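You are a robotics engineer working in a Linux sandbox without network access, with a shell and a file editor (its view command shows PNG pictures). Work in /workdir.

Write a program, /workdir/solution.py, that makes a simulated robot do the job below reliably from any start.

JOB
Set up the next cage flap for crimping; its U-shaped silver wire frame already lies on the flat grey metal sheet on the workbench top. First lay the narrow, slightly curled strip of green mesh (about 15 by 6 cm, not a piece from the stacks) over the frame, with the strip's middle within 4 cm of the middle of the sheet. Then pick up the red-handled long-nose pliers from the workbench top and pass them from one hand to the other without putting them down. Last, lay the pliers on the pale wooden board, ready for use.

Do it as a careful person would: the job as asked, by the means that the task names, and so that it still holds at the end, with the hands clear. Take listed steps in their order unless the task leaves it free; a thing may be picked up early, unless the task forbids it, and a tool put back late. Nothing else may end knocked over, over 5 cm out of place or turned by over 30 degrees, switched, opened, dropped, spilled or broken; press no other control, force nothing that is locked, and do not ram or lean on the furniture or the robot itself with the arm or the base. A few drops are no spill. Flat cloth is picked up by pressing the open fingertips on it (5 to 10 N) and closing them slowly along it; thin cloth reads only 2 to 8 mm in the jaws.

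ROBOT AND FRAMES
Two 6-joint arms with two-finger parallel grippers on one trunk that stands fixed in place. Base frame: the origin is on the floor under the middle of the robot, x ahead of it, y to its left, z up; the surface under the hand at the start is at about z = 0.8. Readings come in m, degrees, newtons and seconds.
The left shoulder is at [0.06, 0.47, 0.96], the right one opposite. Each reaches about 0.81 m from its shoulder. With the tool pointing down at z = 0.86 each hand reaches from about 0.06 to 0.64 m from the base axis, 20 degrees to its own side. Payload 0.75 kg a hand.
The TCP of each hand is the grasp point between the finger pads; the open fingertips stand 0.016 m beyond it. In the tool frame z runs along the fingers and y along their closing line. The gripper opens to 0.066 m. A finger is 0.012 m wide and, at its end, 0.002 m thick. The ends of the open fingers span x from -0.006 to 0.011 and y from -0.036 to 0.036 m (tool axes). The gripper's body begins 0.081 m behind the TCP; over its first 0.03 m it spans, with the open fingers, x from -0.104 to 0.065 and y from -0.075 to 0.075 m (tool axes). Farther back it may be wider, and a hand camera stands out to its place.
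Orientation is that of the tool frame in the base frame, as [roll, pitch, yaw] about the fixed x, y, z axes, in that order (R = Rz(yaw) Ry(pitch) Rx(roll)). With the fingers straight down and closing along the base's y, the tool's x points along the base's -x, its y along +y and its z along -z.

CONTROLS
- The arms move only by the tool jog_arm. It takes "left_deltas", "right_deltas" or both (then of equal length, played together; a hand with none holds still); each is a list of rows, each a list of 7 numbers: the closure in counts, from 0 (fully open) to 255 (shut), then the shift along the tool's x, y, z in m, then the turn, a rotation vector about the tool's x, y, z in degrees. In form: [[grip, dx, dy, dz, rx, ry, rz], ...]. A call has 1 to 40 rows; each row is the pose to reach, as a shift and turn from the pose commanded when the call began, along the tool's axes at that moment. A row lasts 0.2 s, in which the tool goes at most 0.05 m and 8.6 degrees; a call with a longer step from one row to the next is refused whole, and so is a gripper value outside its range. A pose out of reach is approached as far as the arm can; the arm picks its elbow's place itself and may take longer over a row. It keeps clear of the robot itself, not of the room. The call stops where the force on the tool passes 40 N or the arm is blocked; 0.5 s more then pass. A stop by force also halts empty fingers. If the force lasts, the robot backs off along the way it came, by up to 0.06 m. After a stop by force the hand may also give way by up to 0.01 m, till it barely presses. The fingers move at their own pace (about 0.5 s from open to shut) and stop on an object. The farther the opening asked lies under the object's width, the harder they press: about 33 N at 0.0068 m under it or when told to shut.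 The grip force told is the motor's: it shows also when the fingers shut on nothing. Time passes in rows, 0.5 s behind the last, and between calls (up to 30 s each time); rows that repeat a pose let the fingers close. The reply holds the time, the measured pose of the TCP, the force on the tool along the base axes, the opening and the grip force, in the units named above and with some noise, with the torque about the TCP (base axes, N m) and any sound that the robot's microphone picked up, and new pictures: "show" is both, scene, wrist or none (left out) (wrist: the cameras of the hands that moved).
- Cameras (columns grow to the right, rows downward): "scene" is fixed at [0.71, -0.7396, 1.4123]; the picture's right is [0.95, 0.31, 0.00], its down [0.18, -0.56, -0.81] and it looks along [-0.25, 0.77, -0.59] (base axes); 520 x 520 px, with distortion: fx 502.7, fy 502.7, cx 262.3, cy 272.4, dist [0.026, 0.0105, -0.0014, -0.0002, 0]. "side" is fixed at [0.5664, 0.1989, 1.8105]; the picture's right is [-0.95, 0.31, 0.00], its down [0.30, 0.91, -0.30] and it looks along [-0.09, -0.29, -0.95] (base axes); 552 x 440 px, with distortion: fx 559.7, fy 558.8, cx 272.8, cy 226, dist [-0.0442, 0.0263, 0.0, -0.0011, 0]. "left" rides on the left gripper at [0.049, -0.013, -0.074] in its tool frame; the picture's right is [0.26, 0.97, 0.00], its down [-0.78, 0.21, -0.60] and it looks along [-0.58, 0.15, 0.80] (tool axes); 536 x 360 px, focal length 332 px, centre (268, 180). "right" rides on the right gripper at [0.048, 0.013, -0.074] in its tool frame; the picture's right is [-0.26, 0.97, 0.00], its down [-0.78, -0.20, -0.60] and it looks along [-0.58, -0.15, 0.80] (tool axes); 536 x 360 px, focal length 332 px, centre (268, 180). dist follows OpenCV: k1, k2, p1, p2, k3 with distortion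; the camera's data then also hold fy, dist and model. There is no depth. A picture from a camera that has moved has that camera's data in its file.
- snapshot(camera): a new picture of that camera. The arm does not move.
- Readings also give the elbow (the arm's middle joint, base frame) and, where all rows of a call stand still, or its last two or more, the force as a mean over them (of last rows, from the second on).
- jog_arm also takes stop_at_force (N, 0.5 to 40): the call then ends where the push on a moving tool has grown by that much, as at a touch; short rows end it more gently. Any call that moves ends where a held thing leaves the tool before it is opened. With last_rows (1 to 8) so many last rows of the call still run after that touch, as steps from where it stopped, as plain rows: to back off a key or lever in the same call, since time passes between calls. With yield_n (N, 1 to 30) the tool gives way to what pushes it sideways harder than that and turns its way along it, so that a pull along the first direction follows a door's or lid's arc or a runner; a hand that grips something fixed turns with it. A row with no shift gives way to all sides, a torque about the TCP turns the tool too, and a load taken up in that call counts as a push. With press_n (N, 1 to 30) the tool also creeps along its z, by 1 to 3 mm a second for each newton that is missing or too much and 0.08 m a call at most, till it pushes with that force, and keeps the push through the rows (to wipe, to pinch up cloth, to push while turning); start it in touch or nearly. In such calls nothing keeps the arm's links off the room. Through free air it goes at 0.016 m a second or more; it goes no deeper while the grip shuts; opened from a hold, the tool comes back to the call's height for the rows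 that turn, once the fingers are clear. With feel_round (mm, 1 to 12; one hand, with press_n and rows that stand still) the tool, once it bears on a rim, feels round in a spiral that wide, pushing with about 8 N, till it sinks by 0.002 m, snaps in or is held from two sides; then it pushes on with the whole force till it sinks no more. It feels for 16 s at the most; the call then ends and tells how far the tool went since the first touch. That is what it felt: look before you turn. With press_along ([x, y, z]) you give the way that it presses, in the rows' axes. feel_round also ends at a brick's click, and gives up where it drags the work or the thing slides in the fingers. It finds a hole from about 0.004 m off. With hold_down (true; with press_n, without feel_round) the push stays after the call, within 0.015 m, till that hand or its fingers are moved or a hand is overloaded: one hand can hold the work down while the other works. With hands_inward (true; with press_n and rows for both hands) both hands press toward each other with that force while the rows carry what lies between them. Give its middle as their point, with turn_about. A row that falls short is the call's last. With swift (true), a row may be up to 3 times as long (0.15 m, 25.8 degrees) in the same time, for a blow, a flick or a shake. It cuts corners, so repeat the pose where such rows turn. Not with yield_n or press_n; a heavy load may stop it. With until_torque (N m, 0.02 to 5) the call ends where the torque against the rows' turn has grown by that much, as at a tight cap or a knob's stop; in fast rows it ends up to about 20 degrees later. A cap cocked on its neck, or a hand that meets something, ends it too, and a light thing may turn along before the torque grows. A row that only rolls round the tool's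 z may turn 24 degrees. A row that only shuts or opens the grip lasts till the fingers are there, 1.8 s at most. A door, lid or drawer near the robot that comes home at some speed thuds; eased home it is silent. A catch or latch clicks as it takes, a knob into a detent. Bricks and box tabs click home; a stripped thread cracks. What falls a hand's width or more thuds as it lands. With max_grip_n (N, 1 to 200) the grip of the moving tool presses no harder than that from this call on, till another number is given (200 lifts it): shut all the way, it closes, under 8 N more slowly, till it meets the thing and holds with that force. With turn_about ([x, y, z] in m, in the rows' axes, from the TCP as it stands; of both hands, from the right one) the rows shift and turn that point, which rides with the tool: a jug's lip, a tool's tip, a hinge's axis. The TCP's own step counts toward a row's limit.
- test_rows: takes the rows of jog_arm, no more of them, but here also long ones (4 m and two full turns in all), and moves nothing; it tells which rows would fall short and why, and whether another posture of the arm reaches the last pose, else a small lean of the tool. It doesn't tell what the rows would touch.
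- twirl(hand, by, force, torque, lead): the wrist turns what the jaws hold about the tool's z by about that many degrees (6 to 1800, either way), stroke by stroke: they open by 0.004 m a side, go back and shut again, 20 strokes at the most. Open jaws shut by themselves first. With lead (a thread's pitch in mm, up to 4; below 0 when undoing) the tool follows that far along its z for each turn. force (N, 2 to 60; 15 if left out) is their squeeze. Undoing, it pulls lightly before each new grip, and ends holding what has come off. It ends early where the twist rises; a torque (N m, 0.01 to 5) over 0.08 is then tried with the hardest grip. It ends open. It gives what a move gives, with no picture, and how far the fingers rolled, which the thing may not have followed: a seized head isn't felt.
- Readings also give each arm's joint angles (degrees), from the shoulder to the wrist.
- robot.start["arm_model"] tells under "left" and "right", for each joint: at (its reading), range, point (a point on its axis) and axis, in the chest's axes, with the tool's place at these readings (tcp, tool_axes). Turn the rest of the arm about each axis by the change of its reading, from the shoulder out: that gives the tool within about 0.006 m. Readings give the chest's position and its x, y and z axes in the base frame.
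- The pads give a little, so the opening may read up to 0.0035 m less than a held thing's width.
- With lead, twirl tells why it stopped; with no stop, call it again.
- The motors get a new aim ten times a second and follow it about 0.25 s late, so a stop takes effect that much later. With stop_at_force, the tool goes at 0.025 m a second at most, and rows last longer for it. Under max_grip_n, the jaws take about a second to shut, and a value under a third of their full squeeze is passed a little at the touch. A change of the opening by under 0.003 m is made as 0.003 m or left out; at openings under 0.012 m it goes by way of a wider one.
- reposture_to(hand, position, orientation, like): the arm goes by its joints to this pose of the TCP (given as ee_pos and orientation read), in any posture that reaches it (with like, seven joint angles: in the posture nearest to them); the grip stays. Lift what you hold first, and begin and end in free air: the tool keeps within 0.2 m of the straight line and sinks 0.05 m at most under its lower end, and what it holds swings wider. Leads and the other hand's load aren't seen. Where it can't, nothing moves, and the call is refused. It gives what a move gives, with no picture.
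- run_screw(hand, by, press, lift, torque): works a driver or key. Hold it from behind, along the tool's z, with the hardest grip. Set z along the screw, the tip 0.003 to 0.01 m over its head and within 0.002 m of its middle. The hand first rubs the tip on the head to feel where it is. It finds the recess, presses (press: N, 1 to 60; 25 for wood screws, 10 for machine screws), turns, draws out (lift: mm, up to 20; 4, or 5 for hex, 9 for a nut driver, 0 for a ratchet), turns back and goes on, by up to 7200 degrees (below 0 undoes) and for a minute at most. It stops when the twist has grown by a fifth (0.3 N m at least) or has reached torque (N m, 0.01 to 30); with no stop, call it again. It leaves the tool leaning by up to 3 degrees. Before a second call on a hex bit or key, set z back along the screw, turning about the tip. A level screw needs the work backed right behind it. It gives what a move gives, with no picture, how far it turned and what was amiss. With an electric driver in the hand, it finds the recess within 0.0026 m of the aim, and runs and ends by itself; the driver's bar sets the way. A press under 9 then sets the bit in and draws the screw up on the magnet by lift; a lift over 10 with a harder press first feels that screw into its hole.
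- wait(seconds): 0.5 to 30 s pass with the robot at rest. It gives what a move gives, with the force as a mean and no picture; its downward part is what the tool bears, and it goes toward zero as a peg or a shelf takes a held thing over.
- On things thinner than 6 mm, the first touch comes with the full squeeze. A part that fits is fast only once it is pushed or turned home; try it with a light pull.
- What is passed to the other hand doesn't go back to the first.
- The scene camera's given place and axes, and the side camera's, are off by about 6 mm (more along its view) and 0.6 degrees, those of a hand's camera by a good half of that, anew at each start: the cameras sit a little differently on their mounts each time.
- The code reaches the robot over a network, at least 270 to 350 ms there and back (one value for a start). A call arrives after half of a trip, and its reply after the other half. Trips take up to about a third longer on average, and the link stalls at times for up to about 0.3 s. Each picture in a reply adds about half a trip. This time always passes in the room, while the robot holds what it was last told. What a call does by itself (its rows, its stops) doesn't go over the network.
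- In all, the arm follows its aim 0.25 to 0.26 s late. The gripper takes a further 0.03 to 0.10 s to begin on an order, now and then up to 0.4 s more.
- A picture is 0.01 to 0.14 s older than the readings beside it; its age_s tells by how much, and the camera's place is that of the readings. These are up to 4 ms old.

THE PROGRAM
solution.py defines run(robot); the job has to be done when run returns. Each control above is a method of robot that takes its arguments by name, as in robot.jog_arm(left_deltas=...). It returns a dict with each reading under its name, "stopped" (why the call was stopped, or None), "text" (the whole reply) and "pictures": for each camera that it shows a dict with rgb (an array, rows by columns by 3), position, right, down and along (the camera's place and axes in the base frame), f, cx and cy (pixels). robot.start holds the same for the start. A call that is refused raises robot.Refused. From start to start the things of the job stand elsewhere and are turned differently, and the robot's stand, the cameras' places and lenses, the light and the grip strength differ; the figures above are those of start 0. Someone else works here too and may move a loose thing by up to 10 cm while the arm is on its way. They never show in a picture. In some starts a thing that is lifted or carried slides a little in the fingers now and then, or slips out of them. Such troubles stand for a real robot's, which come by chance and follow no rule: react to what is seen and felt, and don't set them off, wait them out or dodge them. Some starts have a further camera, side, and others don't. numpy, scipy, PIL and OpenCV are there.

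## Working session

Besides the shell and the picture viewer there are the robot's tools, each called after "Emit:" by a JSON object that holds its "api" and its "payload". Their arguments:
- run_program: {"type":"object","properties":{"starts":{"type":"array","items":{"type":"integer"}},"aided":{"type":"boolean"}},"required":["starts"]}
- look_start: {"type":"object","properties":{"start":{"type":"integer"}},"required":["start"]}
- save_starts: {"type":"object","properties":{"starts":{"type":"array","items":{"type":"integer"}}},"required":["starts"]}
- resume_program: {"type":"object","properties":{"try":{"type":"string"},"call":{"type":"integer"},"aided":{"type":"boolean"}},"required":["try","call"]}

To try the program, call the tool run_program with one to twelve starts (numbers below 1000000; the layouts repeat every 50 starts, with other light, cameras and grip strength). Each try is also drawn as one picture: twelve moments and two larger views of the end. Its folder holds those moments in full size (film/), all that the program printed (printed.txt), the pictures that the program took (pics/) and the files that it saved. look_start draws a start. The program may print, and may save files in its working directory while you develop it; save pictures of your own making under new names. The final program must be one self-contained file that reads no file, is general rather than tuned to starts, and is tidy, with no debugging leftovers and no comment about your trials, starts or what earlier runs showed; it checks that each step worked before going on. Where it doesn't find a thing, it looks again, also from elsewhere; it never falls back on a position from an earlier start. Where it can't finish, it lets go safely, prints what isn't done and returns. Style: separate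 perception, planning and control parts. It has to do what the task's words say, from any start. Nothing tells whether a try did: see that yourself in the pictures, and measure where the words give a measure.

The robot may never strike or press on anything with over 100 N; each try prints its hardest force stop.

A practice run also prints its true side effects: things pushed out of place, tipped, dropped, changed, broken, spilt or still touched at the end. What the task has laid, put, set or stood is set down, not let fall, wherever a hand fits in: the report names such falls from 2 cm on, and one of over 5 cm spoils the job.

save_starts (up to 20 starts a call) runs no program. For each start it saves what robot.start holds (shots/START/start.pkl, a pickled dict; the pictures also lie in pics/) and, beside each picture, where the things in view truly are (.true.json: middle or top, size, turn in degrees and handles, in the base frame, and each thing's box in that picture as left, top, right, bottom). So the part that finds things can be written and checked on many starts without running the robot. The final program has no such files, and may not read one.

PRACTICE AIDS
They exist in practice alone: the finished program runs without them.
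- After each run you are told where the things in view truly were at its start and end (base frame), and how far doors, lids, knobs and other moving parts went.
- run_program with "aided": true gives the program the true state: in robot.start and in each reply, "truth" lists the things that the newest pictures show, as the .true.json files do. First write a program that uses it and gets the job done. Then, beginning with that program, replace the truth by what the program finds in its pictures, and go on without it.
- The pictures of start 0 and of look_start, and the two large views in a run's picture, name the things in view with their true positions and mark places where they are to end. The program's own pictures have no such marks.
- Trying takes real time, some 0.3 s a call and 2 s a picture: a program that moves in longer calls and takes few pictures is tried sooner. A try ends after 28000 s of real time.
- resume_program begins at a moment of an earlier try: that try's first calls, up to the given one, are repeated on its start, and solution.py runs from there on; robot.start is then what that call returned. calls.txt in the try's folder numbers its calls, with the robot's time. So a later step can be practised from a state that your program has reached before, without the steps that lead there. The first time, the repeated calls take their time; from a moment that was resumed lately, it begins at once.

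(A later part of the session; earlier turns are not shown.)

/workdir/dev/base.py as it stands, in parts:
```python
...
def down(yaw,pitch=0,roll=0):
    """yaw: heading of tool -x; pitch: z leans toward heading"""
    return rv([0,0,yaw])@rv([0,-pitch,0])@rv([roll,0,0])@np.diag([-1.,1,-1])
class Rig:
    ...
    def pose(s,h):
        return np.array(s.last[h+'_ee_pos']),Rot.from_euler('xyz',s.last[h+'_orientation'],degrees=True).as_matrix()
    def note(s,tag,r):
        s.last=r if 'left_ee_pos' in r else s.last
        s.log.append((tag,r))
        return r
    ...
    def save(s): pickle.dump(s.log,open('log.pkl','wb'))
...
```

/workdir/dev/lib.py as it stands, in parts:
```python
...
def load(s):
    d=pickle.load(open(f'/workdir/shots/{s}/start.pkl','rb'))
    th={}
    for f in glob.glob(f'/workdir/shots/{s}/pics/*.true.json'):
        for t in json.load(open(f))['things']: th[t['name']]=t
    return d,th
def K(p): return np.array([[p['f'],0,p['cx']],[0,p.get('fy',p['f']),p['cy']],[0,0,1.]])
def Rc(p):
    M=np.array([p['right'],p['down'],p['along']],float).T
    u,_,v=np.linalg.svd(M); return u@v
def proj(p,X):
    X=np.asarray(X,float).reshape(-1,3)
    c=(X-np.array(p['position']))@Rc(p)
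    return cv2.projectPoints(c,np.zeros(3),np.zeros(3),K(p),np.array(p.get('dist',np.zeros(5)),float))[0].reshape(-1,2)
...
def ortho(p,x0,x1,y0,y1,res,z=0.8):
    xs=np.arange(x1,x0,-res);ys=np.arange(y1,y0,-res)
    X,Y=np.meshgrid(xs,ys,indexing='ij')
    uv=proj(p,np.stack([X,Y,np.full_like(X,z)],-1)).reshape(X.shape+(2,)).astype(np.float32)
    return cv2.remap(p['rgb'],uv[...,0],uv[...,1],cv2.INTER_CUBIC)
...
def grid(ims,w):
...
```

View /workdir/m1.png

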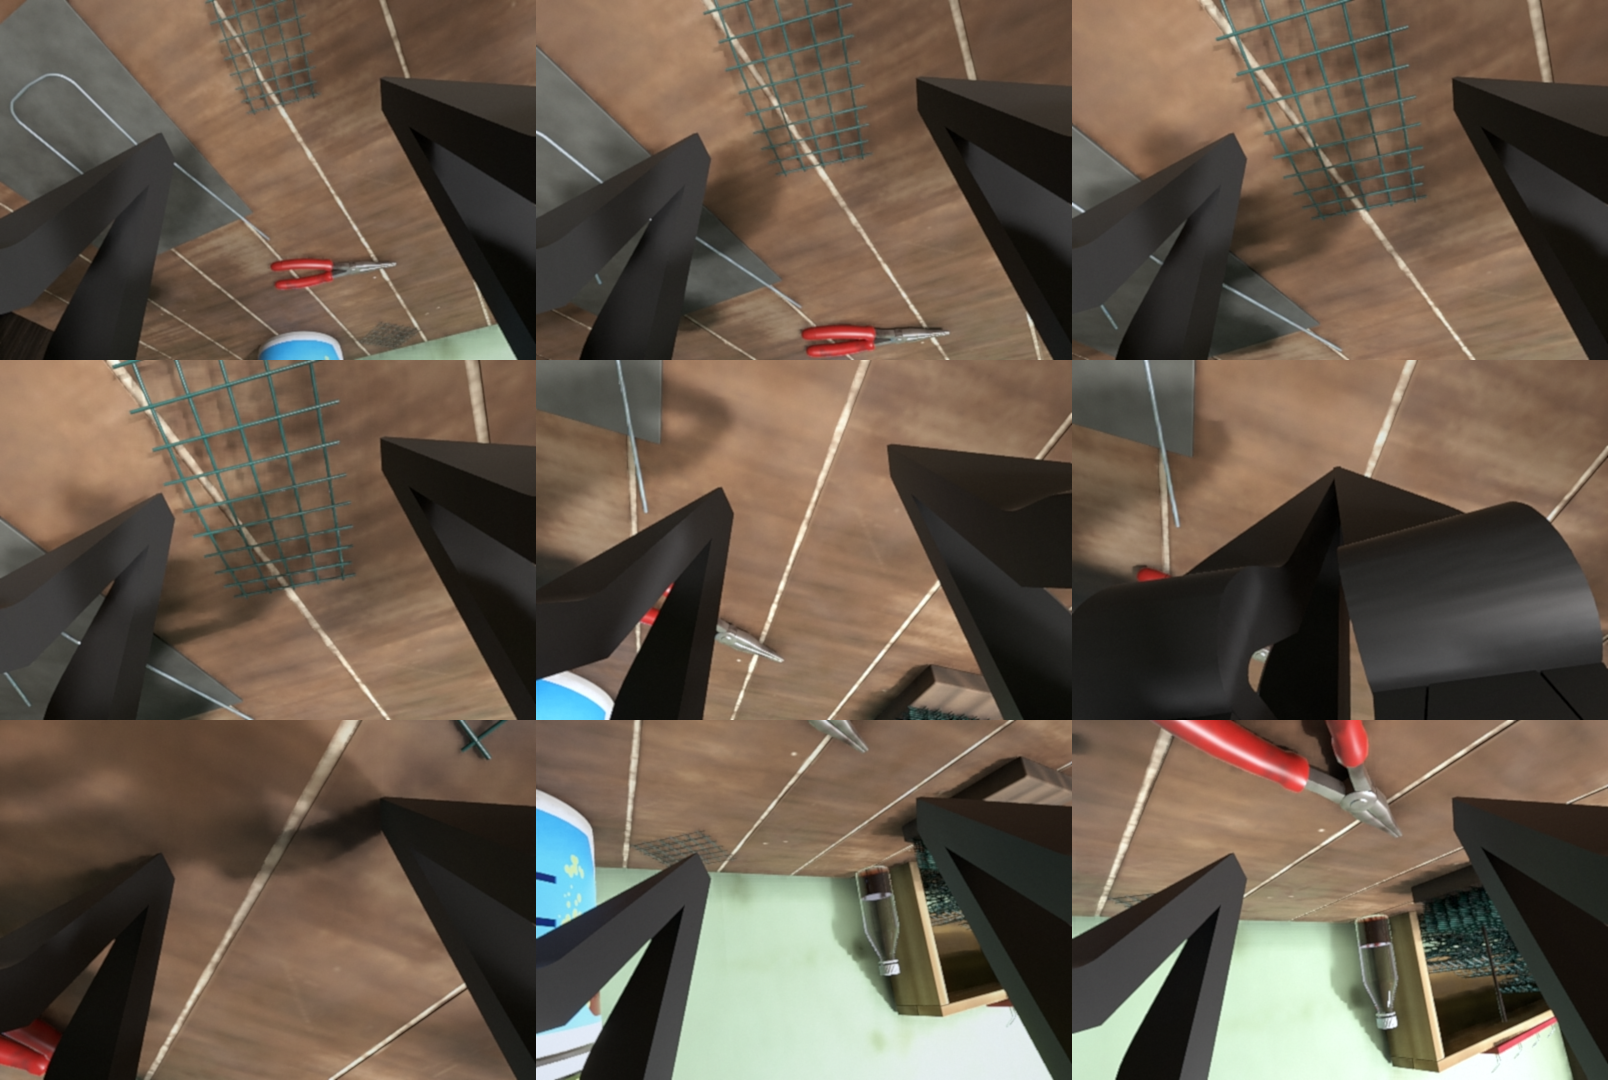

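View /workdir/runs/003_start1/film.png

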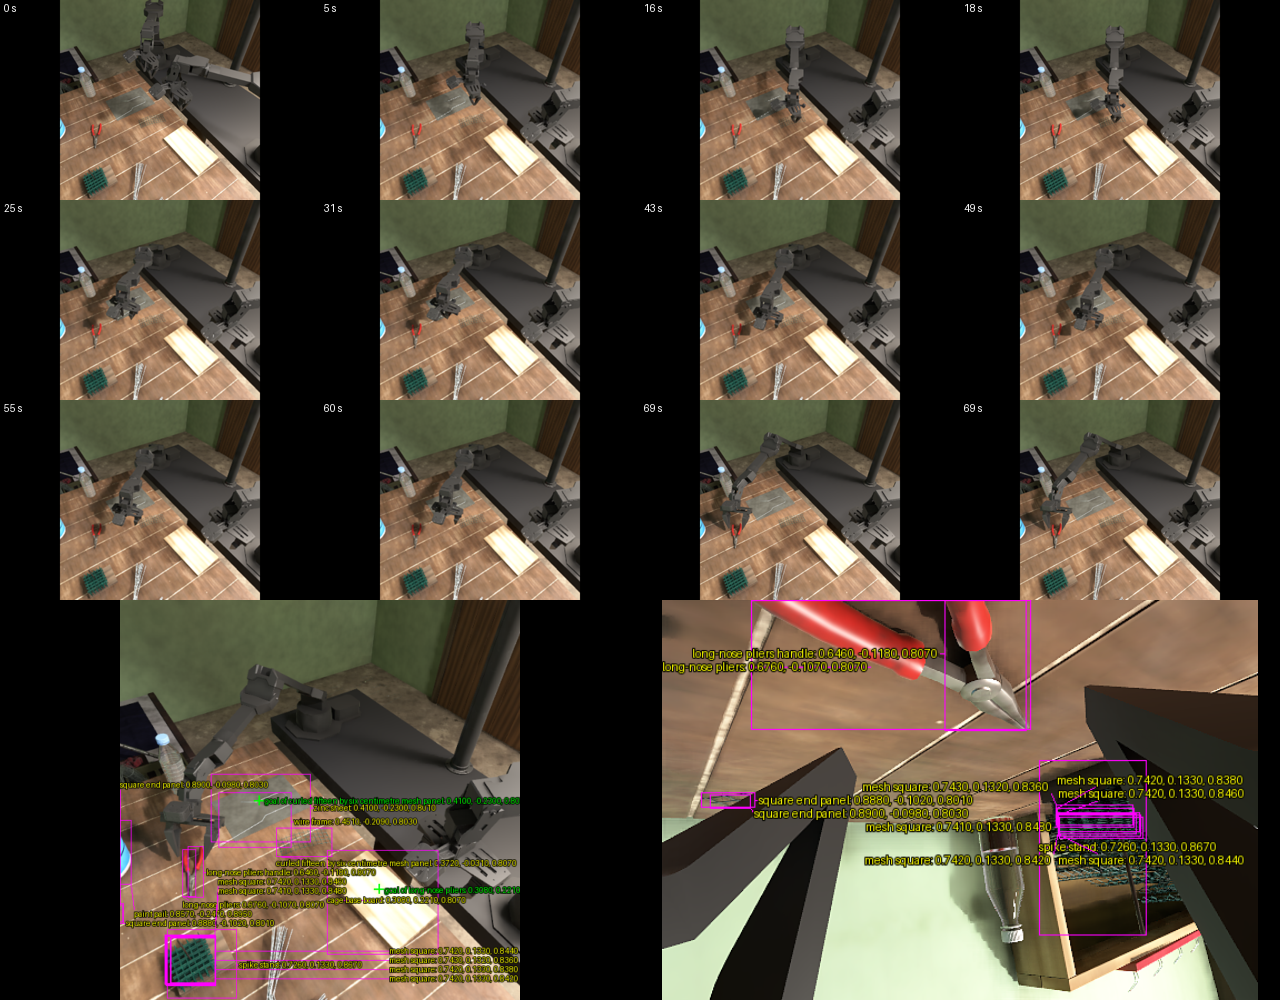

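```bash
cd /workdir; cat >> dev/base.py <<'E'
class Rig2(Rig):
    """tracks the commanded pose"""
    def __init__(s,robot):
        super().__init__(robot)
        s.cmd={h:(s.pose(h)[0],down(0)) for h in('left','right')}
    def to(s,h,p,R,tag='',speed=0.03,turn=6,hold=0,quiet=False,**kw):
        p0,R0=s.cmd[h]
        d=R0.T@(np.asarray(p,float)-p0); w=Rot.from_matrix(R0.T@R).as_rotvec(degrees=True)
        n=int(min(40-hold,max(1,np.ceil(np.linalg.norm(d)/speed),np.ceil(np.linalg.norm(w)/turn))))
        rows=[[s.grip[h],*map(float,d*k/n),*map(float,w*k/n)] for k in range(1,n+1)]
        rows+=[rows[-1]]*hold
        r=s.note(tag,s.r.jog_arm(**{h+'_deltas':rows},**kw))
        s.cmd[h]=(np.array(p,float),R); r['cmd']=dict(s.cmd)
        if not quiet: s.show(h,tag)
        return r
    def show(s,h,tag):
        p,R=s.cmd[h];p1,R1=s.pose(h);r=s.last
        print(f"{tag:8s} cmd",np.round(p*1e3,1),"err",np.round((p1-p)*1e3,1),'deg',np.round(Rot.from_matrix(R1@R.T).as_rotvec(degrees=True),1),'F',r[h+'_ft_force'],r['stopped'] or '', [l for l in r['text'].split('\n') if ':' not in l or 'row' in l] or '')
    def wait(s,h,t):
        s.note('wait',s.r.wait(seconds=t)); s.show(h,' wait')
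E
cat > dev/e2.py <<'E'
def run(robot):
    g=Rig2(robot); h='right'
    try:
        g.to('left',[0.3,0.35,1.05],down(0))
        for p,R in (([0.38,-0.06,0.88],down(30)),([0.60,-0.06,0.88],down(37,45))):
            p=np.array(p); g.to(h,p,R,'arrive'); g.wait(h,1); g.wait(h,3)
            for ax in (2,0):
                for sg in (-1,1):
                    for k in range(7):
                        p=p+np.eye(3)[ax]*sg*0.002; g.to(h,p,R,f'ax{ax}{sg:+d}')
                    g.wait(h,1)
            g.to(h,p,R,'still',hold=3)
            g.to(h,p+[0,0,0.02],R,'up'); g.to(h,p,R,'slowdn',speed=0.002); g.to(h,p+[0,0,0.02],R,'up'); g.to(h,p,R,'fastdn'); g.to(h,p,R,'still',hold=3)
    finally:
        g.save()
E
cat dev/base.py dev/e2.py > solution.py
```

```text
(no output)
```

Emit:
{"api": "run_program", "payload": {"starts": [0]}}

```text
start 0: the program ran to its end; ended at 117 s after 83 calls; force stops 0; side effects: none; picture: runs/004_start0/film.png
truly, at the start (base frame, m): curled fifteen by six centimetre mesh panel middle [0.48, -0.037, 0.807], turned 1.0 degrees; zinc sheet middle [0.46, -0.23, 0.801], turned -90.0 degrees; long-nose pliers middle [0.777, 0.01, 0.807], turned 156.0 degrees; cage base board middle [0.334, 0.16, 0.807], turned 84.0 degrees; wire frame middle [0.501, -0.209, 0.803], turned -90.0 degrees; bottle cap middle [0.639, -0.431, 0.995], turned -70.0 degrees
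truly, at the end (base frame, m): curled fifteen by six centimetre mesh panel middle [0.48, -0.037, 0.807], turned 1.0 degrees; zinc sheet middle [0.46, -0.23, 0.801], turned -90.0 degrees; long-nose pliers middle [0.777, 0.01, 0.807], turned 156.0 degrees; cage base board middle [0.334, 0.16, 0.807], turned 84.0 degrees; long-nose pliers handle middle [0.786, -0.02, 0.807], turned to 0.0 degrees (shut 0.0, open 30.0); wire frame middle [0.501, -0.209, 0.803], turned -90.0 degrees; row of wire tips middle [0.792, 0.09, 0.847], turned to -0.0 degrees (shut 0.0, open 120.0); row of wire tips middle [0.793, 0.09, 0.828], turned to -0.0 degrees (shut 0.0, open 120.0); spike stand middle [0.776, 0.133, 0.867], turned -90.0 degrees; mesh square middle [0.791, 0.133, 0.848], turned -90.0 degrees; mesh square middle [0.792, 0.133, 0.846], turned -90.0 degrees; mesh square middle [0.792, 0.133, 0.844], turned -90.0 degrees; mesh square middle [0.792, 0.133, 0.842], turned -90.0 degrees; mesh square middle [0.792, 0.133, 0.838], turned -91.0 degrees; mesh square middle [0.793, 0.132, 0.836], turned -91.0 degrees; mesh square middle [0.793, 0.133, 0.84], turned -90.0 degrees
truly, parts that move: long-nose pliers handle turns from 0 (shut) to 30 (open) degrees: 0 at the start, 0 to 0 on the way, 0 at the end; row of wire tips turns from 0 (shut) to 120 (open) degrees: -0 at the start, -0 to -0 on the way, -0 at the end; row of wire tips turns from 0 (shut) to 120 (open) degrees: -0 at the start, -0 to -0 on the way, -0 at the end
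. 876.] err [ -3.2  -1.3 -10.8] deg [-0.8  1.2  0.1] F [-5.6, -3.3, -2.0]  
ax2+1    cmd [600. -60. 878.] err [ -3.6  -1.7 -13.2] deg [-1.   1.4  0.1] F [-11.0, -8.3, -2.0]  
ax2+1    cmd [600. -60. 880.] err [ -4.1  -1.8 -15.5] deg [-1.1  1.6  0.1] F [-5.7, -3.7, -4.0]  
 wait    cmd [600. -60. 880.] err [ -3.7  -1.8 -14.8] deg [-1.   1.5  0.1] F [-4.3, -3.0, -3.3]  
ax0-1    cmd [598. -60. 880.] err [ -1.5  -1.9 -14.6] deg [-1.1  1.4  0. ] F [8.2, 4.9, -1.5]  
ax0-1    cmd [596. -60. 880.] err [ -0.9  -2.5 -17.4] deg [-1.3  1.7 -0. ] F [16.0, 10.7, -1.7]  
ax0-1    cmd [594. -60. 880.] err [ -1.2  -2.6 -20.1] deg [-1.4  1.8  0. ] F [17.5, 13.0, -2.0]  
ax0-1    cmd [592. -60. 880.] err [ -2.2  -3.  -24.4] deg [-1.7  2.2  0. ] F [20.3, 14.7, -5.0]  
ax0-1    cmd [590. -60. 880.] err [ -1.9  -3.5 -26.1] deg [-1.8  2.3  0. ] F [20.2, 14.2, -6.2]  
ax0-1    cmd [588. -60. 880.] err [ -1.7  -3.6 -25.7] deg [-1.8  2.3  0. ] F [20.1, 15.2, -4.2]  
ax0-1    cmd [586. -60. 880.] err [ -2.   -3.9 -25.9] deg [-1.8  2.3 -0.1] F [20.0, 14.6, -5.6]  
 wait    cmd [586. -60. 880.] err [ -2.3  -3.8 -25.6] deg [-1.7  2.2  0. ] F [18.3, 13.7, -4.8]  
ax0+1    cmd [588. -60. 880.] err [ -4.4  -3.3 -25.1] deg [-1.7  2.2 -0. ] F [1.3, 1.1, -7.1]  
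ax0+1    cmd [590. -60. 880.] err [ -6.   -2.9 -24.1] deg [-1.6  2.2  0.1] F [-5.9, -4.2, -6.6]  
ax0+1    cmd [592. -60. 880.] err [ -5.5  -1.  -18.5] deg [-1.3  1.8  0.2] F [-9.4, -5.0, -4.9]  
ax0+1    cmd [594. -60. 880.] err [ -6.1  -1.  -15.9] deg [-1.2  1.6  0.2] F [-10.4, -6.6, -2.7]  
ax0+1    cmd [596. -60. 880.] err [ -4.9  -0.1 -10.6] deg [-0.9  1.2  0.2] F [-13.1, -9.2, -1.9]  
ax0+1    cmd [598. -60. 880.] err [-5.  -0.2 -8.2] deg [-0.7  1.1  0.2] F [-15.7, -10.6, -0.5]  
ax0+1    cmd [600. -60. 880.] err [-4.9 -0.4 -5. ] deg [-0.6  0.9  0.2] F [-16.3, -11.1, -0.6]  
 wait    cmd [600. -60. 880.] err [-4.6 -0.3 -4.7] deg [-0.5  0.8  0.2] F [-14.8, -9.9, 0.2]  
still    cmd [600. -60. 880.] err [-4.  -0.3 -4.3] deg [-0.5  0.8  0.1] F [-15.0, -11.5, 0.8]  
up       cmd [600. -60. 900.] err [ -5.   -2.  -22.9] deg [-1.4  2.   0.2] F [-6.3, -4.3, -5.6]  
slowdn   cmd [600. -60. 880.] err [-1.5  0.4  0.6] deg [-0.3  0.5  0.1] F [4.8, 4.4, 4.8]  
up       cmd [600. -60. 900.] err [ -5.   -2.1 -22.2] deg [-1.4  2.   0.2] F [-6.3, -4.7, -6.5]  
fastdn   cmd [600. -60. 880.] err [-0.6  0.9  3. ] deg [-0.2  0.4  0.1] F [3.7, 2.4, 5.8]  
still    cmd [600. -60. 880.] err [-1.1  0.5  1.5] deg [-0.3  0.5  0.1] F [3.1, 3.7, 5.6]
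```

```bash
cd /workdir; cat $(ls -d runs/* | tail -1)/printed.txt
```

```text
         cmd [ 300.  350. 1050.] err [ 1.8 -2.1  1.1] deg [ 0.2  0.8 -0.1] F [11.0, -6.0, 4.1]  
arrive   cmd [380. -60. 880.] err [-1.7 -4.9  1.4] deg [-0.8  0.4 -0.5] F [-11.0, -15.7, -0.3]  
 wait    cmd [380. -60. 880.] err [-1.2 -3.7  1.6] deg [-0.7  0.2 -0.5] F [-11.1, -13.7, 0.4]  
 wait    cmd [380. -60. 880.] err [-1.  -3.1  1.5] deg [-0.5  0.1 -0.4] F [-5.5, -7.8, 2.2]  
ax2-1    cmd [380. -60. 878.] err [-0.5 -2.6  2.2] deg [-0.5  0.1 -0.4] F [-6.1, -8.4, 1.7]  
ax2-1    cmd [380. -60. 876.] err [-0.3 -1.8  3.2] deg [-0.4 -0.  -0.1] F [-6.1, -7.9, 2.0]  
ax2-1    cmd [380. -60. 874.] err [-0.2 -2.   3.1] deg [-0.5  0.1  0. ] F [-3.4, -4.8, 3.1]  
ax2-1    cmd [380. -60. 872.] err [-0.3 -1.7  3.2] deg [-0.5  0.1  0. ] F [-3.5, -5.5, 2.5]  
ax2-1    cmd [380. -60. 870.] err [ 0.2 -1.1  4. ] deg [-0.4  0.   0. ] F [3.0, 3.6, 6.1]  
ax2-1    cmd [380. -60. 868.] err [ 0.3 -0.9  4.6] deg [-0.4  0.   0. ] F [0.9, 0.3, 6.2]  
ax2-1    cmd [380. -60. 866.] err [ 0.7 -0.4  4.8] deg [-0.3 -0.1  0. ] F [1.5, 2.2, 5.0]  
 wait    cmd [380. -60. 866.] err [ 0.5 -0.7  4.1] deg [-0.4  0.   0. ] F [1.0, 1.0, 4.7]  
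ax2+1    cmd [380. -60. 868.] err [ 0.3 -0.7  1.8] deg [-0.4  0.   0. ] F [-0.2, -0.6, 3.2]  
ax2+1    cmd [380. -60. 870.] err [-0.1 -1.  -0.4] deg [-0.5  0.1  0. ] F [-4.0, -6.7, 0.3]  
ax2+1    cmd [380. -60. 872.] err [-0.8 -1.8 -2.3] deg [-0.8  0.4  0. ] F [-7.8, -10.9, -1.9]  
ax2+1    cmd [380. -60. 874.] err [-1.  -2.1 -4.2] deg [-0.9  0.4  0. ] F [-1.4, -4.1, -0.9]  
ax2+1    cmd [380. -60. 876.] err [-1.6 -2.8 -5.2] deg [-1.2  0.6  0. ] F [-9.7, -13.0, -2.4]  
ax2+1    cmd [380. -60. 878.] err [-1.9 -3.  -7. ] deg [-1.2  0.7  0. ] F [-6.5, -7.0, -3.0]  
ax2+1    cmd [380. -60. 880.] err [-1.9 -3.2 -8.3] deg [-1.3  0.7  0. ] F [-7.2, -9.5, -3.4]  
 wait    cmd [380. -60. 880.] err [-1.8 -2.9 -7.8] deg [-1.2  0.7  0. ] F [-5.1, -5.9, -2.8]  
ax0-1    cmd [378. -60. 880.] err [ 0.  -2.3 -7.8] deg [-1.2  0.7  0.1] F [0.9, 1.2, -1.2]  
ax0-1    cmd [376. -60. 880.] err [ 0.  -2.4 -8.6] deg [-1.4  0.8  0.1] F [10.3, 12.7, 1.1]  
ax0-1    cmd [374. -60. 880.] err [  0.8  -2.3 -10.1] deg [-1.5  0.8  0.1] F [11.4, 13.6, 0.5]  
ax0-1    cmd [372. -60. 880.] err [  0.4  -3.6 -12.4] deg [-1.8  1.1  0.1] F [14.6, 15.8, 1.0]  
ax0-1    cmd [370. -60. 880.] err [  0.5  -3.7 -14.4] deg [-2.   1.2  0.1] F [13.5, 17.1, -1.0]  
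ax0-1    cmd [368. -60. 880.] err [ -0.6  -3.6 -15.6] deg [-2.1  1.3  0.1] F [15.5, 19.2, -2.5]  
ax0-1    cmd [366. -60. 880.] err [  0.   -3.7 -15.8] deg [-2.1  1.3  0.1] F [15.0, 18.6, -3.1]  
 wait    cmd [366. -60. 880.] err [ -0.3  -3.8 -15.6] deg [-2.1  1.4  0.1] F [13.6, 16.8, -2.6]  
ax0+1    cmd [368. -60. 880.] err [ -2.4  -3.7 -15.4] deg [-2.1  1.4  0.1] F [3.4, 5.6, -4.1]  
ax0+1    cmd [370. -60. 880.] err [ -4.2  -3.5 -15.1] deg [-2.   1.3  0.1] F [-3.7, -3.3, -6.1]  
ax0+1    cmd [372. -60. 880.] err [ -4.2  -2.6 -12.5] deg [-1.8  1.1  0.1] F [-6.0, -6.2, -5.4]  
ax0+1    cmd [374. -60. 880.] err [-3.4 -2.2 -9.4] deg [-1.4  0.9  0.1] F [-7.7, -8.4, -4.6]  
ax0+1    cmd [376. -60. 880.] err [-3.3 -2.6 -8. ] deg [-1.4  0.8  0.1] F [-8.6, -9.8, -4.4]  
ax0+1    cmd [378. -60. 880.] err [-3.4 -1.6 -5.6] deg [-1.   0.6  0.1] F [-10.6, -12.2, -2.1]  
ax0+1    cmd [380. -60. 880.] err [-3.1 -1.8 -4.2] deg [-1.   0.5  0.1] F [-9.7, -12.4, -2.6]  
 wait    cmd [380. -60. 880.] err [-2.8 -1.6 -3.8] deg [-0.9  0.4  0.1] F [-9.7, -10.8, -2.8]  
still    cmd [380. -60. 880.] err [-2.8 -1.5 -3.3] deg [-0.8  0.4  0.1] F [-6.7, -9.3, -1.6]  
up       cmd [380. -60. 900.] err [ -4.   -3.  -14.6] deg [-1.8  1.1  0.1] F [-3.6, -4.7, -6.7]  
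slowdn   cmd [380. -60. 880.] err [-0.8 -0.5  0.6] deg [-0.6  0.2  0.1] F [5.4, 7.0, 4.3]  
up       cmd [380. -60. 900.] err [ -2.8  -2.6 -13.4] deg [-1.6  1.   0.1] F [-5.2, -6.4, -5.6]  
fastdn   cmd [380. -60. 880.] err [-1.  -0.9 -0.2] deg [-0.6  0.3  0.1] F [4.4, 5.6, 3.8]  
still    cmd [380. -60. 880.] err [-1.3 -0.8 -0.7] deg [-0.6  0.3  0.1] F [2.1, 3.2, 3.3]  
arrive   cmd [600. -60. 880.] err [-4.3 -1.1 -3.6] deg [-1.   1.2  0.2] F [-16.2, -12.6, 3.3]  
 wait    cmd [600. -60. 880.] err [-3.5 -0.4 -2.8] deg [-0.7  1.1  0.2] F [-15.2, -10.3, 3.1]  
 wait    cmd [600. -60. 880.] err [-2.7 -0.2 -2.5] deg [-0.7  1.   0.1] F [-10.6, -8.2, 1.8]  
ax2-1    cmd [600. -60. 878.] err [-1.6  0.4  0.6] deg [-0.4  0.6  0.1] F [-3.3, -2.5, 5.1]  
ax2-1    cmd [600. -60. 876.] err [-1.1  0.8  2.2] deg [-0.2  0.4  0.1] F [-0.3, 1.2, 5.2]  
ax2-1    cmd [600. -60. 874.] err [-0.8  0.7  3.5] deg [-0.2  0.4  0.1] F [1.9, 0.4, 4.7]  
ax2-1    cmd [600. -60. 872.] err [-0.5  0.8  3.7] deg [-0.2  0.4  0.1] F [2.8, 2.8, 5.1]  
ax2-1    cmd [600. -60. 870.] err [-1.4  0.4  3.1] deg [-0.2  0.4  0.1] F [3.2, 3.1, 4.4]  
ax2-1    cmd [600. -60. 868.] err [-1.2  0.3  3.4] deg [-0.2  0.4  0.1] F [3.5, 2.8, 5.1]  
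ax2-1    cmd [600. -60. 866.] err [-1.1  0.3  2.9] deg [-0.2  0.4  0.1] F [3.1, 3.2, 5.4]  
 wait    cmd [600. -60. 866.] err [-1.4  0.2  2.1] deg [-0.2  0.4  0.1] F [1.5, 2.3, 5.0]  
ax2+1    cmd [600. -60. 868.] err [-1.6  0.  -0.6] deg [-0.3  0.5  0.1] F [-11.2, -8.5, 2.4]  
ax2+1    cmd [600. -60. 870.] err [-1.7  0.  -2.8] deg [-0.3  0.5  0.1] F [2.1, 1.8, 1.3]  
ax2+1    cmd [600. -60. 872.] err [-2.4 -0.7 -6.1] deg [-0.5  0.8  0.1] F [-5.7, -2.9, 0.9]  
ax2+1    cmd [600. -60. 874.] err [-2.8 -1.  -8.6] deg [-0.7  1.1  0.1] F [-7.9, -6.6, -0.6]  
ax2+1    cmd [600. -60. 876.] err [ -3.2  -1.3 -10.8] deg [-0.8  1.2  0.1] F [-5.6, -3.3, -2.0]  
ax2+1    cmd [600. -60. 878.] err [ -3.6  -1.7 -13.2] deg [-1.   1.4  0.1] F [-11.0, -8.3, -2.0]  
ax2+1    cmd [600. -60. 880.] err [ -4.1  -1.8 -15.5] deg [-1.1  1.6  0.1] F [-5.7, -3.7, -4.0]  
 wait    cmd [600. -60. 880.] err [ -3.7  -1.8 -14.8] deg [-1.   1.5  0.1] F [-4.3, -3.0, -3.3]  
ax0-1    cmd [598. -60. 880.] err [ -1.5  -1.9 -14.6] deg [-1.1  1.4  0. ] F [8.2, 4.9, -1.5]  
ax0-1    cmd [596. -60. 880.] err [ -0.9  -2.5 -17.4] deg [-1.3  1.7 -0. ] F [16.0, 10.7, -1.7]  
ax0-1    cmd [594. -60. 880.] err [ -1.2  -2.6 -20.1] deg [-1.4  1.8  0. ] F [17.5, 13.0, -2.0]  
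ax0-1    cmd [592. -60. 880.] err [ -2.2  -3.  -24.4] deg [-1.7  2.2  0. ] F [20.3, 14.7, -5.0]  
ax0-1    cmd [590. -60. 880.] err [ -1.9  -3.5 -26.1] deg [-1.8  2.3  0. ] F [20.2, 14.2, -6.2]  
ax0-1    cmd [588. -60. 880.] err [ -1.7  -3.6 -25.7] deg [-1.8  2.3  0. ] F [20.1, 15.2, -4.2]  
ax0-1    cmd [586. -60. 880.] err [ -2.   -3.9 -25.9] deg [-1.8  2.3 -0.1] F [20.0, 14.6, -5.6]  
 wait    cmd [586. -60. 880.] err [ -2.3  -3.8 -25.6] deg [-1.7  2.2  0. ] F [18.3, 13.7, -4.8]  
ax0+1    cmd [588. -60. 880.] err [ -4.4  -3.3 -25.1] deg [-1.7  2.2 -0. ] F [1.3, 1.1, -7.1]  
ax0+1    cmd [590. -60. 880.] err [ -6.   -2.9 -24.1] deg [-1.6  2.2  0.1] F [-5.9, -4.2, -6.6]  
ax0+1    cmd [592. -60. 880.] err [ -5.5  -1.  -18.5] deg [-1.3  1.8  0.2] F [-9.4, -5.0, -4.9]  
ax0+1    cmd [594. -60. 880.] err [ -6.1  -1.  -15.9] deg [-1.2  1.6  0.2] F [-10.4, -6.6, -2.7]  
ax0+1    cmd [596. -60. 880.] err [ -4.9  -0.1 -10.6] deg [-0.9  1.2  0.2] F [-13.1, -9.2, -1.9]  
ax0+1    cmd [598. -60. 880.] err [-5.  -0.2 -8.2] deg [-0.7  1.1  0.2] F [-15.7, -10.6, -0.5]  
ax0+1    cmd [600. -60. 880.] err [-4.9 -0.4 -5. ] deg [-0.6  0.9  0.2] F [-16.3, -11.1, -0.6]  
 wait    cmd [600. -60. 880.] err [-4.6 -0.3 -4.7] deg [-0.5  0.8  0.2] F [-14.8, -9.9, 0.2]  
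still    cmd [600. -60. 880.] err [-4.  -0.3 -4.3] deg [-0.5  0.8  0.1] F [-15.0, -11.5, 0.8]  
up       cmd [600. -60. 900.] err [ -5.   -2.  -22.9] deg [-1.4  2.   0.2] F [-6.3, -4.3, -5.6]  
slowdn   cmd [600. -60. 880.] err [-1.5  0.4  0.6] deg [-0.3  0.5  0.1] F [4.8, 4.4, 4.8]  
up       cmd [600. -60. 900.] err [ -5.   -2.1 -22.2] deg [-1.4  2.   0.2] F [-6.3, -4.7, -6.5]  
fastdn   cmd [600. -60. 880.] err [-0.6  0.9  3. ] deg [-0.2  0.4  0.1] F [3.7, 2.4, 5.8]  
still    cmd [600. -60. 880.] err [-1.1  0.5  1.5] deg [-0.3  0.5  0.1] F [3.1, 3.7, 5.6]  
```

```bash
cd /workdir; cat > dev/seam.py <<'E'
import sys; sys.path.insert(0,'dev')
from lib import *
from scipy.signal import find_peaks
allp=[]
for s in range(40):
    d,th=load(s); c=th['zinc sheet']['centre']
    for cam in('scene','side'):
        p=d['pictures'][cam]
        o=ortho(p,c[0]-0.1,c[0]+0.3,c[1]-0.3,c[1]+0.7,0.001).astype(np.float32).mean(2)
        t=o-cv2.medianBlur(o.astype(np.uint8),21)
        pr=np.clip(t,0,30).mean(0); pr=cv2.GaussianBlur(pr[None],(0,0),2)[0]
        pk,_=find_peaks(pr,height=5,distance=50)
        allp+=list(0.7-pk*0.001)
allp=np.array(allp)
h,e=np.histogram(allp,np.arange(-0.3,0.7,0.005))
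pk,_=find_peaks(np.convolve(h,np.ones(3),'same'),height=15,distance=10)
for k in pk:
    m=allp[abs(allp-e[k]-0.0025)<0.02]; print(len(m),np.round(np.median(m),4),np.round(m.std(),4))
E
python3 dev/seam.py
python3 - <<'E'
import sys; sys.path.insert(0,'/workdir/dev')
from lib import *
ims=[]
for s,cam in ((3,'side'),(4,'side'),(5,'side'),(2,'scene'),(4,'scene'),(7,'scene')):
    d,th=load(s); t=th['long-nose pliers']; p=d['pictures'][cam]
    a=np.radians(t['yaw']);u=np.array([np.cos(a),np.sin(a),0]);v=np.array([-np.sin(a),np.cos(a),0])
    U,V=np.meshgrid(np.arange(-0.11,0.11,0.0004),np.arange(0.07,-0.05,-0.0004))
    X=np.array(t['centre'])+U[...,None]*u+V[...,None]*v
    uv=proj(p,X).reshape(U.shape+(2,)).astype(np.float32)
    ims.append(cv2.remap(p['rgb'],uv[...,0],uv[...,1],cv2.INTER_CUBIC))
save('/workdir/m1.png',grid(ims,3))
E
```

```text
71 -0.222 0.0078
77 -0.122 0.0081
77 -0.022 0.0076
76 0.077 0.0073
76 0.176 0.0071
77 0.276 0.0071
76 0.3755 0.0075
76 0.476 0.0072
69 0.576 0.0076
51 0.673 0.0075
```

View /workdir/m1.png

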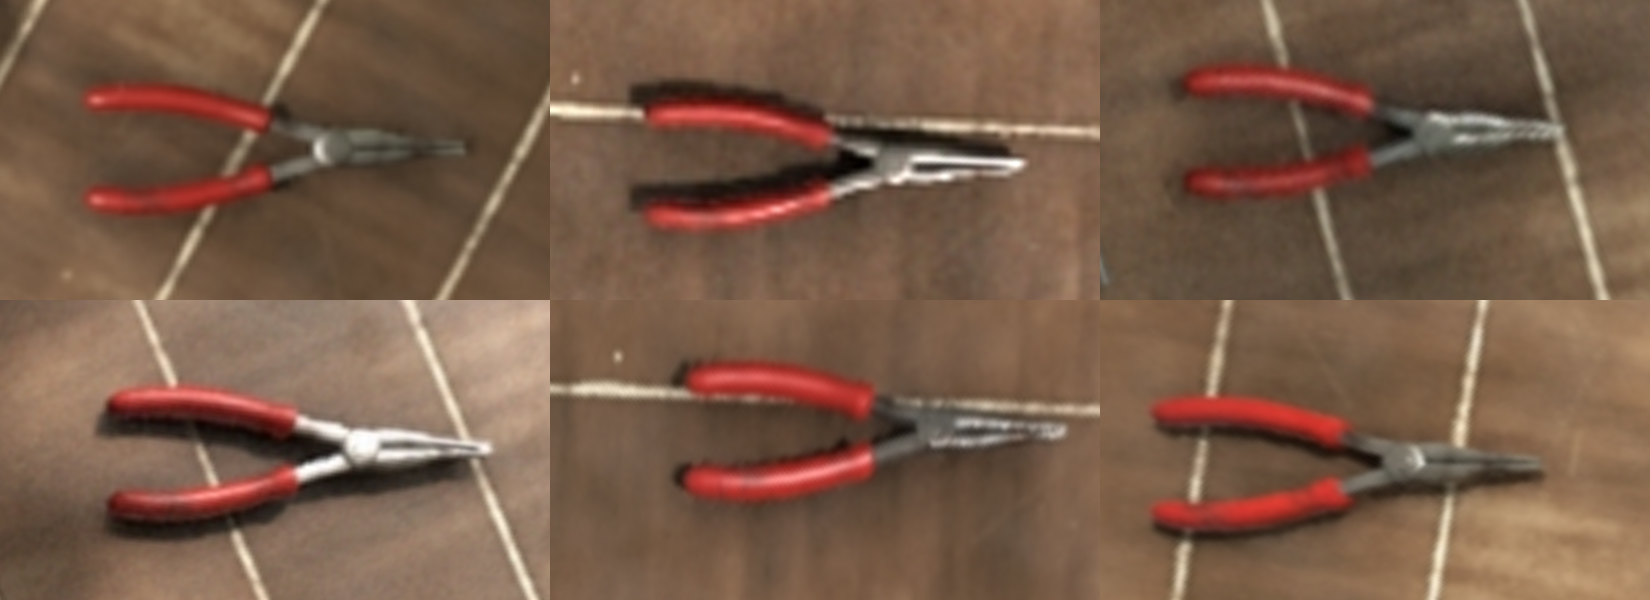

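```bash
cd /workdir; cat > dev/seams.py <<'E'
import numpy as np, cv2
from scipy.spatial.transform import Rotation as Rot
from scipy.optimize import least_squares
from lib import *
BZ=0.8
def rays(p,uv):
    n=cv2.undistortPoints(np.asarray(uv,float).reshape(-1,1,2),K(p),np.array(p.get('dist',np.zeros(5)),float)).reshape(-1,2)
    return np.c_[n,np.ones(len(n))]
def seam_lines(p,dbg=None):
    C=np.array(p['position']);R=Rc(p);res=0.001
    reach=min(0.6,3.2*(C[2]-BZ))
    xs=np.arange(C[0]-reach,C[0]+reach,0.002);ys=np.arange(C[1]-reach,C[1]+reach,res)
    X,Y=np.meshgrid(xs,ys,indexing='ij');P=np.stack([X,Y,np.full_like(X,BZ)],-1)
    c=(P-C)@R; z=np.maximum(c[...,2],1e-3)
    u=(c[...,0]/z*p['f']+p['cx']).astype(np.float32);v=(c[...,1]/z*p['f']+p['cy']).astype(np.float32)
    H,W=p['rgb'].shape[:2]
    ok=(c[...,2]>0.02)&(u>1)&(u<W-2)&(v>1)&(v<H-2)&(np.hypot(X-C[0],Y-C[1])<reach)
    im=cv2.remap(p['rgb'],u,v,cv2.INTER_LINEAR).astype(np.float32)
    im=cv2.GaussianBlur(im,(0,0),1.0); L=np.log(im+8)
    g=L[...,1]; k=6
    a,b=np.roll(L,k,1),np.roll(L,-k,1)
    ridge=g-np.maximum(a[...,1],b[...,1])
    warm=np.minimum(a[...,0]-a[...,2],b[...,0]-b[...,2])>0.12
    pk=(ridge>0.15)&warm&(g>=np.roll(g,1,1))&(g>np.roll(g,-1,1))&ok&np.roll(ok,k+2,1)&np.roll(ok,-k-2,1)&(L[...,0]>L[...,2]+0.03)
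    i,j=np.nonzero(pk)
    off=np.arange(-k,k+1); lin=im[...,1]; prof=lin[i[:,None],np.clip(j[:,None]+off,0,len(ys)-1)]
    base=np.maximum(prof[:,0],prof[:,-1])[:,None]; w=np.clip(prof-base-0.3*(prof[:,k:k+1]-base),0,None)
    pts=np.c_[xs[i],ys[j]+res*(w@off)/(w.sum(1)+1e-9)]
    lines=[];rest=pts
    slopes=np.arange(-0.3,0.3,0.005)
    while len(rest)>15:
        best=(0,0,0)
        for s in slopes:
            q=np.round((rest[:,1]-C[1]-s*(rest[:,0]-C[0]))/0.001).astype(int)+1000
            h=np.convolve(np.bincount(q),np.ones(3),'same');m=h.argmax()
            if h[m]>best[0]: best=(h[m],s,(m-1000)*0.001+C[1])
        if best[0]<18: break
        co=np.array(best[1:])
        for t in (0.002,0.0015):
            d=rest[:,1]-np.polyval(co,rest[:,0]-C[0]); inl=abs(d)<t
            co=np.polyfit(rest[inl,0]-C[0],rest[inl,1],1)
        lines.append(rest[inl]); rest=rest[abs(d)>0.008]
    if dbg is not None:
        o=p['rgb'].copy()
        for q in proj(p,np.c_[pts,np.full(len(pts),BZ)]): cv2.circle(o,tuple(np.round(q).astype(int)),1,(0,0,255),-1)
        for l in lines:
            for q in proj(p,np.c_[l,np.full(len(l),BZ)]): cv2.circle(o,tuple(np.round(q).astype(int)),1,(0,255,0),-1)
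        dbg.append(o)
    out=[]
    for l in lines:
        c=(np.c_[l,np.full(len(l),BZ)]-C)@R; out.append(c/np.linalg.norm(c,axis=1)[:,None])
    return out
def fit(p,lines,y0,pivot,sig_t=0.02,sig_r=6):
    C=np.array(p['position']);R=Rc(p)
    def pose(x):
        D=Rot.from_rotvec(x[:3],degrees=True).as_matrix()
        return pivot+D@(C-pivot)+x[3:],D@R
    def ground(x,l):
        c,r=pose(x); d=l@r.T; return c+d*((BZ-c[2])/d[:,2])[:,None]
    def resid(x,use):
        c,r=pose(x);o=[]
        for l,y in use:
            n=np.cross([1,0,0],np.array([0,y,BZ])-c*[0,1,1]);n/=np.linalg.norm(n)
            o.append((l@r.T@n)*332/np.sqrt(len(l)/10))
        return np.concatenate(o+[x[:3]/sig_r*.3,x[3:]/sig_t*.3])
    best=None
    l0=lines[0]
    ym=np.array([ground(np.zeros(6),l)[:,1].mean() for l in lines])
    for dk in(-1,0,1):
        k0=np.round((ym[0]-y0)/0.1)+dk
        x=np.zeros(6);use=[(l0,y0+k0*0.1)]
        x=least_squares(resid,x,args=(use,)).x
        for l in lines[1:]:
            g=ground(x,l)[:,1];k=np.round((g.mean()-y0)/0.1)
            t=least_squares(resid,x,args=(use+[(l,y0+k*0.1)],))
            if t.cost<least_squares(resid,x,args=(use,)).cost+3: use.append((l,y0+k*0.1));x=t.x
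        t=least_squares(resid,x,args=(use,))
        sc=t.cost-3*len(use)
        if best is None or sc<best[0]: best=(sc,t.x,len(use),t.cost,np.sqrt(np.diag(np.linalg.inv(t.jac.T@t.jac)))*0.3)
    return best
if __name__=='__main__':
    dbg=[]
    for s in range(14):
        d,th=load(s); y0=th['zinc sheet']['centre'][1]+0.077
        for h in('right','left'):
            p=d['pictures'][h]; L=seam_lines(p,dbg)
            b=fit(p,L,y0,np.array(d[h+'_ee_pos']))
            print(s,h[0],len(L),b[2],'rot',np.round(b[1][:3],1),'t',np.round(b[1][4:]*1e3,1),'cost %.1f'%b[3],'sd',np.round(b[4][:3],2),np.round(b[4][4:]*1e3,1))
    save('m1.png',grid(dbg[:6],3))
E
python3 dev/seams.py
```

```text
0 r 6 6 rot [2.5 2.9 1.9] t [-4.1  0.7] cost 0.4 sd [0.07 0.07 0.02] [0.5 0.3]
0 l 8 7 rot [ 1.6  0.3 -0.5] t [4.9 4.2] cost 0.4 sd [0.04 0.05 0.03] [0.3 0.3]
1 r 6 6 rot [-0.8 -3.2 -0.5] t [2.2 4.1] cost 0.6 sd [0.06 0.05 0.02] [0.4 0.3]
1 l 7 7 rot [0.8 1.  0.5] t [3.6 0.4] cost 0.7 sd [0.04 0.05 0.03] [0.2 0.2]
2 r 6 6 rot [ 1.8  2.4 -0.8] t [-0.8 -1.1] cost 1.0 sd [0.05 0.05 0.03] [0.3 0.2]
2 l 5 5 rot [ 2.1 -0.  -0.5] t [ 3.6 -6.8] cost 1.0 sd [0.07 0.06 0.03] [0.3 0.4]
3 r 6 6 rot [-1.  -4.5  3.9] t [ 7.5 -2. ] cost 0.6 sd [0.05 0.04 0.03] [0.2 0.3]
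3 l 7 7 rot [-0.   1.9  0.4] t [1.5 1.5] cost 0.8 sd [0.04 0.05 0.03] [0.3 0.2]
4 r 7 6 rot [-0.8 -3.9  0.2] t [4.6 6.2] cost 0.5 sd [0.06 0.05 0.02] [0.4 0.3]
4 l 6 6 rot [-2.3  2.4  2.7] t [-1.2  2.7] cost 0.7 sd [0.05 0.05 0.03] [0.3 0.2]
5 r 8 5 rot [-1.1 -2.7 -0.1] t [ 2.9 -0.2] cost 0.6 sd [0.09 0.06 0.03] [0.5 0.3]
5 l 6 6 rot [-1.9  1.5  2.1] t [-1.2  3.4] cost 0.4 sd [0.07 0.07 0.03] [0.4 0.4]
6 r 5 5 rot [1.9 1.2 1.9] t [-0.6 -2.7] cost 0.4 sd [0.06 0.05 0.03] [0.3 0.3]
6 l 7 7 rot [ 2.3  0.9 -2.4] t [12.7 -1.2] cost 0.7 sd [0.04 0.04 0.03] [0.2 0.2]
7 r 5 5 rot [-2.5 -0.   1.9] t [-6.8 -2.1] cost 0.4 sd [0.08 0.05 0.03] [0.4 0.3]
7 l 6 6 rot [-3.6  1.5  2.4] t [-8.5  4.1] cost 2.1 sd [0.05 0.06 0.03] [0.3 0.3]
8 r 5 5 rot [-0.1  0.7  0.2] t [-4.2  2. ] cost 0.5 sd [0.08 0.06 0.03] [0.5 0.3]
8 l 7 7 rot [ 1.8 -3.7 -3.6] t [-1.8  7.3] cost 0.4 sd [0.04 0.05 0.03] [0.2 0.2]
9 r 6 5 rot [-2.  -1.9  2.9] t [0.9 0.5] cost 0.4 sd [0.09 0.06 0.03] [0.5 0.3]
9 l 7 6 rot [-0.8 -0.2 -3.2] t [-1.8  1.4] cost 0.5 sd [0.06 0.06 0.03] [0.4 0.4]
10 r 6 6 rot [ 1.4  3.9 -2.3] t [-5.   2.8] cost 0.6 sd [0.06 0.06 0.03] [0.5 0.2]
10 l 7 6 rot [-1.9  0.8  1.6] t [-0.6 -3.3] cost 0.8 sd [0.04 0.05 0.03] [0.2 0.2]
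11 r 6 6 rot [ 1.3  1.7 -1.4] t [-2.8  3.6] cost 1.0 sd [0.06 0.05 0.03] [0.3 0.3]
11 l 8 6 rot [ 2.3 -2.7 -0. ] t [-1.1 -4.2] cost 0.9 sd [0.06 0.05 0.03] [0.2 0.3]
12 r 6 5 rot [ 0.1 -0.  -1.7] t [-0.5  4.7] cost 0.4 sd [0.07 0.05 0.03] [0.4 0.3]
12 l 7 7 rot [-1.9  0.8  0.1] t [ 4.1 -6.1] cost 0.7 sd [0.04 0.05 0.03] [0.2 0.3]
13 r 5 5 rot [1.3 1.5 2.4] t [ 0.6 11.5] cost 0.4 sd [0.08 0.06 0.03] [0.4 0.3]
13 l 8 6 rot [ 0.5 -2.9 -0.9] t [-4.2  2.3] cost 0.5 sd [0.04 0.04 0.02] [0.2 0.2]
```

View /workdir/m1.png

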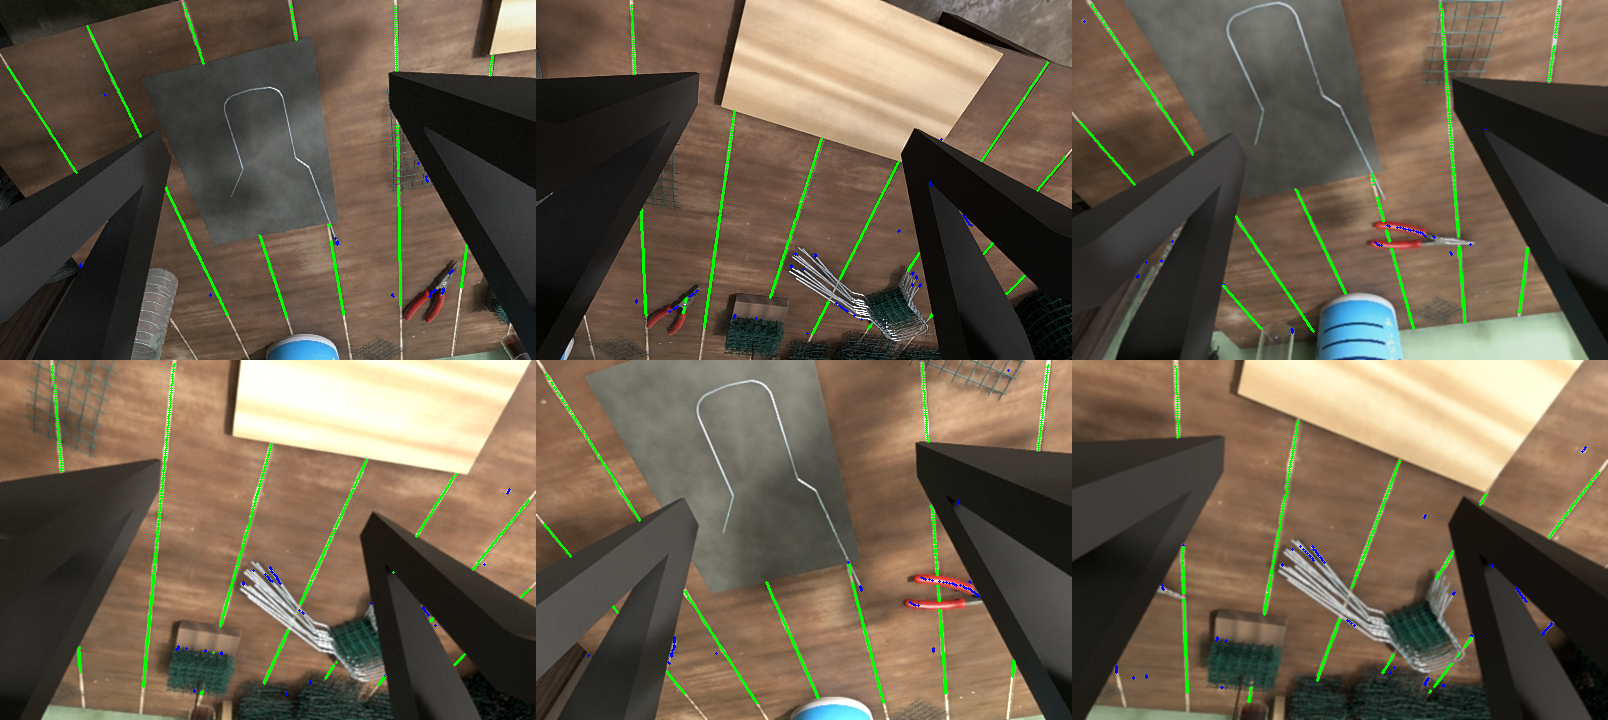

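```bash
cd /workdir; cat > dev/e3.py <<'E'
def run(robot):
    g=Rig2(robot)
    try:
        for h,sg in (('right',1),('left',-1)):
            o='left' if h=='right' else 'right'
            g.to(o,[0.3,0.35*sg,1.05],down(0),quiet=True)
            for p,R in (([0.35,-0.1,1.0],down(0)),([0.35,-0.1,0.92],down(0)),([0.35,-0.1,0.95],down(45)),([0.35,-0.1,0.95],down(-45)),([0.35,-0.1,0.95],down(-90)),([0.35,-0.1,0.95],down(0)),([0.35,-0.1,0.95],down(90)),([0.4,-0.05,0.95],down(150)),([0.35,-0.1,0.95],down(90)),([0.45,-0.1,0.95],down(40,10)),
                  ([0.55,-0.05,0.95],down(40,25)),([0.58,-0.05,0.90],down(40,40)),([0.58,-0.05,0.90],down(10,40)),([0.58,-0.05,0.90],down(70,40)),([0.62,-0.03,0.88],down(40,45)),([0.45,-0.2,0.95],down(0,0)),([0.35,-0.1,1.0],down(0))):
                M=np.diag([1,sg,1.]); p=M@p; R=M@R@M
                g.to(h,p,R,quiet=True,show='wrist')
    finally:
        g.save()
E
cat dev/base.py dev/e3.py > solution.py
cat > dev/an3.py <<'E'
import sys; sys.path.insert(0,'dev')
from seams import *
log=pickle.load(open(sys.argv[1]+'/log.pkl','rb')); y0=float(sys.argv[2])+0.077
for tag,r in log[1:]:
    for h,p in r['pictures'].items():
        L=seam_lines(p); b=fit(p,L,y0,np.array(r[h+'_ee_pos']))
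        R=Rot.from_euler('xyz',r[h+'_orientation'],degrees=True).as_matrix()
        print(h[0],np.round(r[h+'_ee_pos'],2),np.round(r[h+'_joint angles'])[[0,1,3,4,5,6]].astype(int),b[2],'rot',np.round(b[1][:3],1),'tool',np.round(R.T@b[1][:3],1),'t',np.round(b[1][4:]*1e3,1),'sd %.1f'%b[4][:3].max())
E
```

```text
(no output)
```

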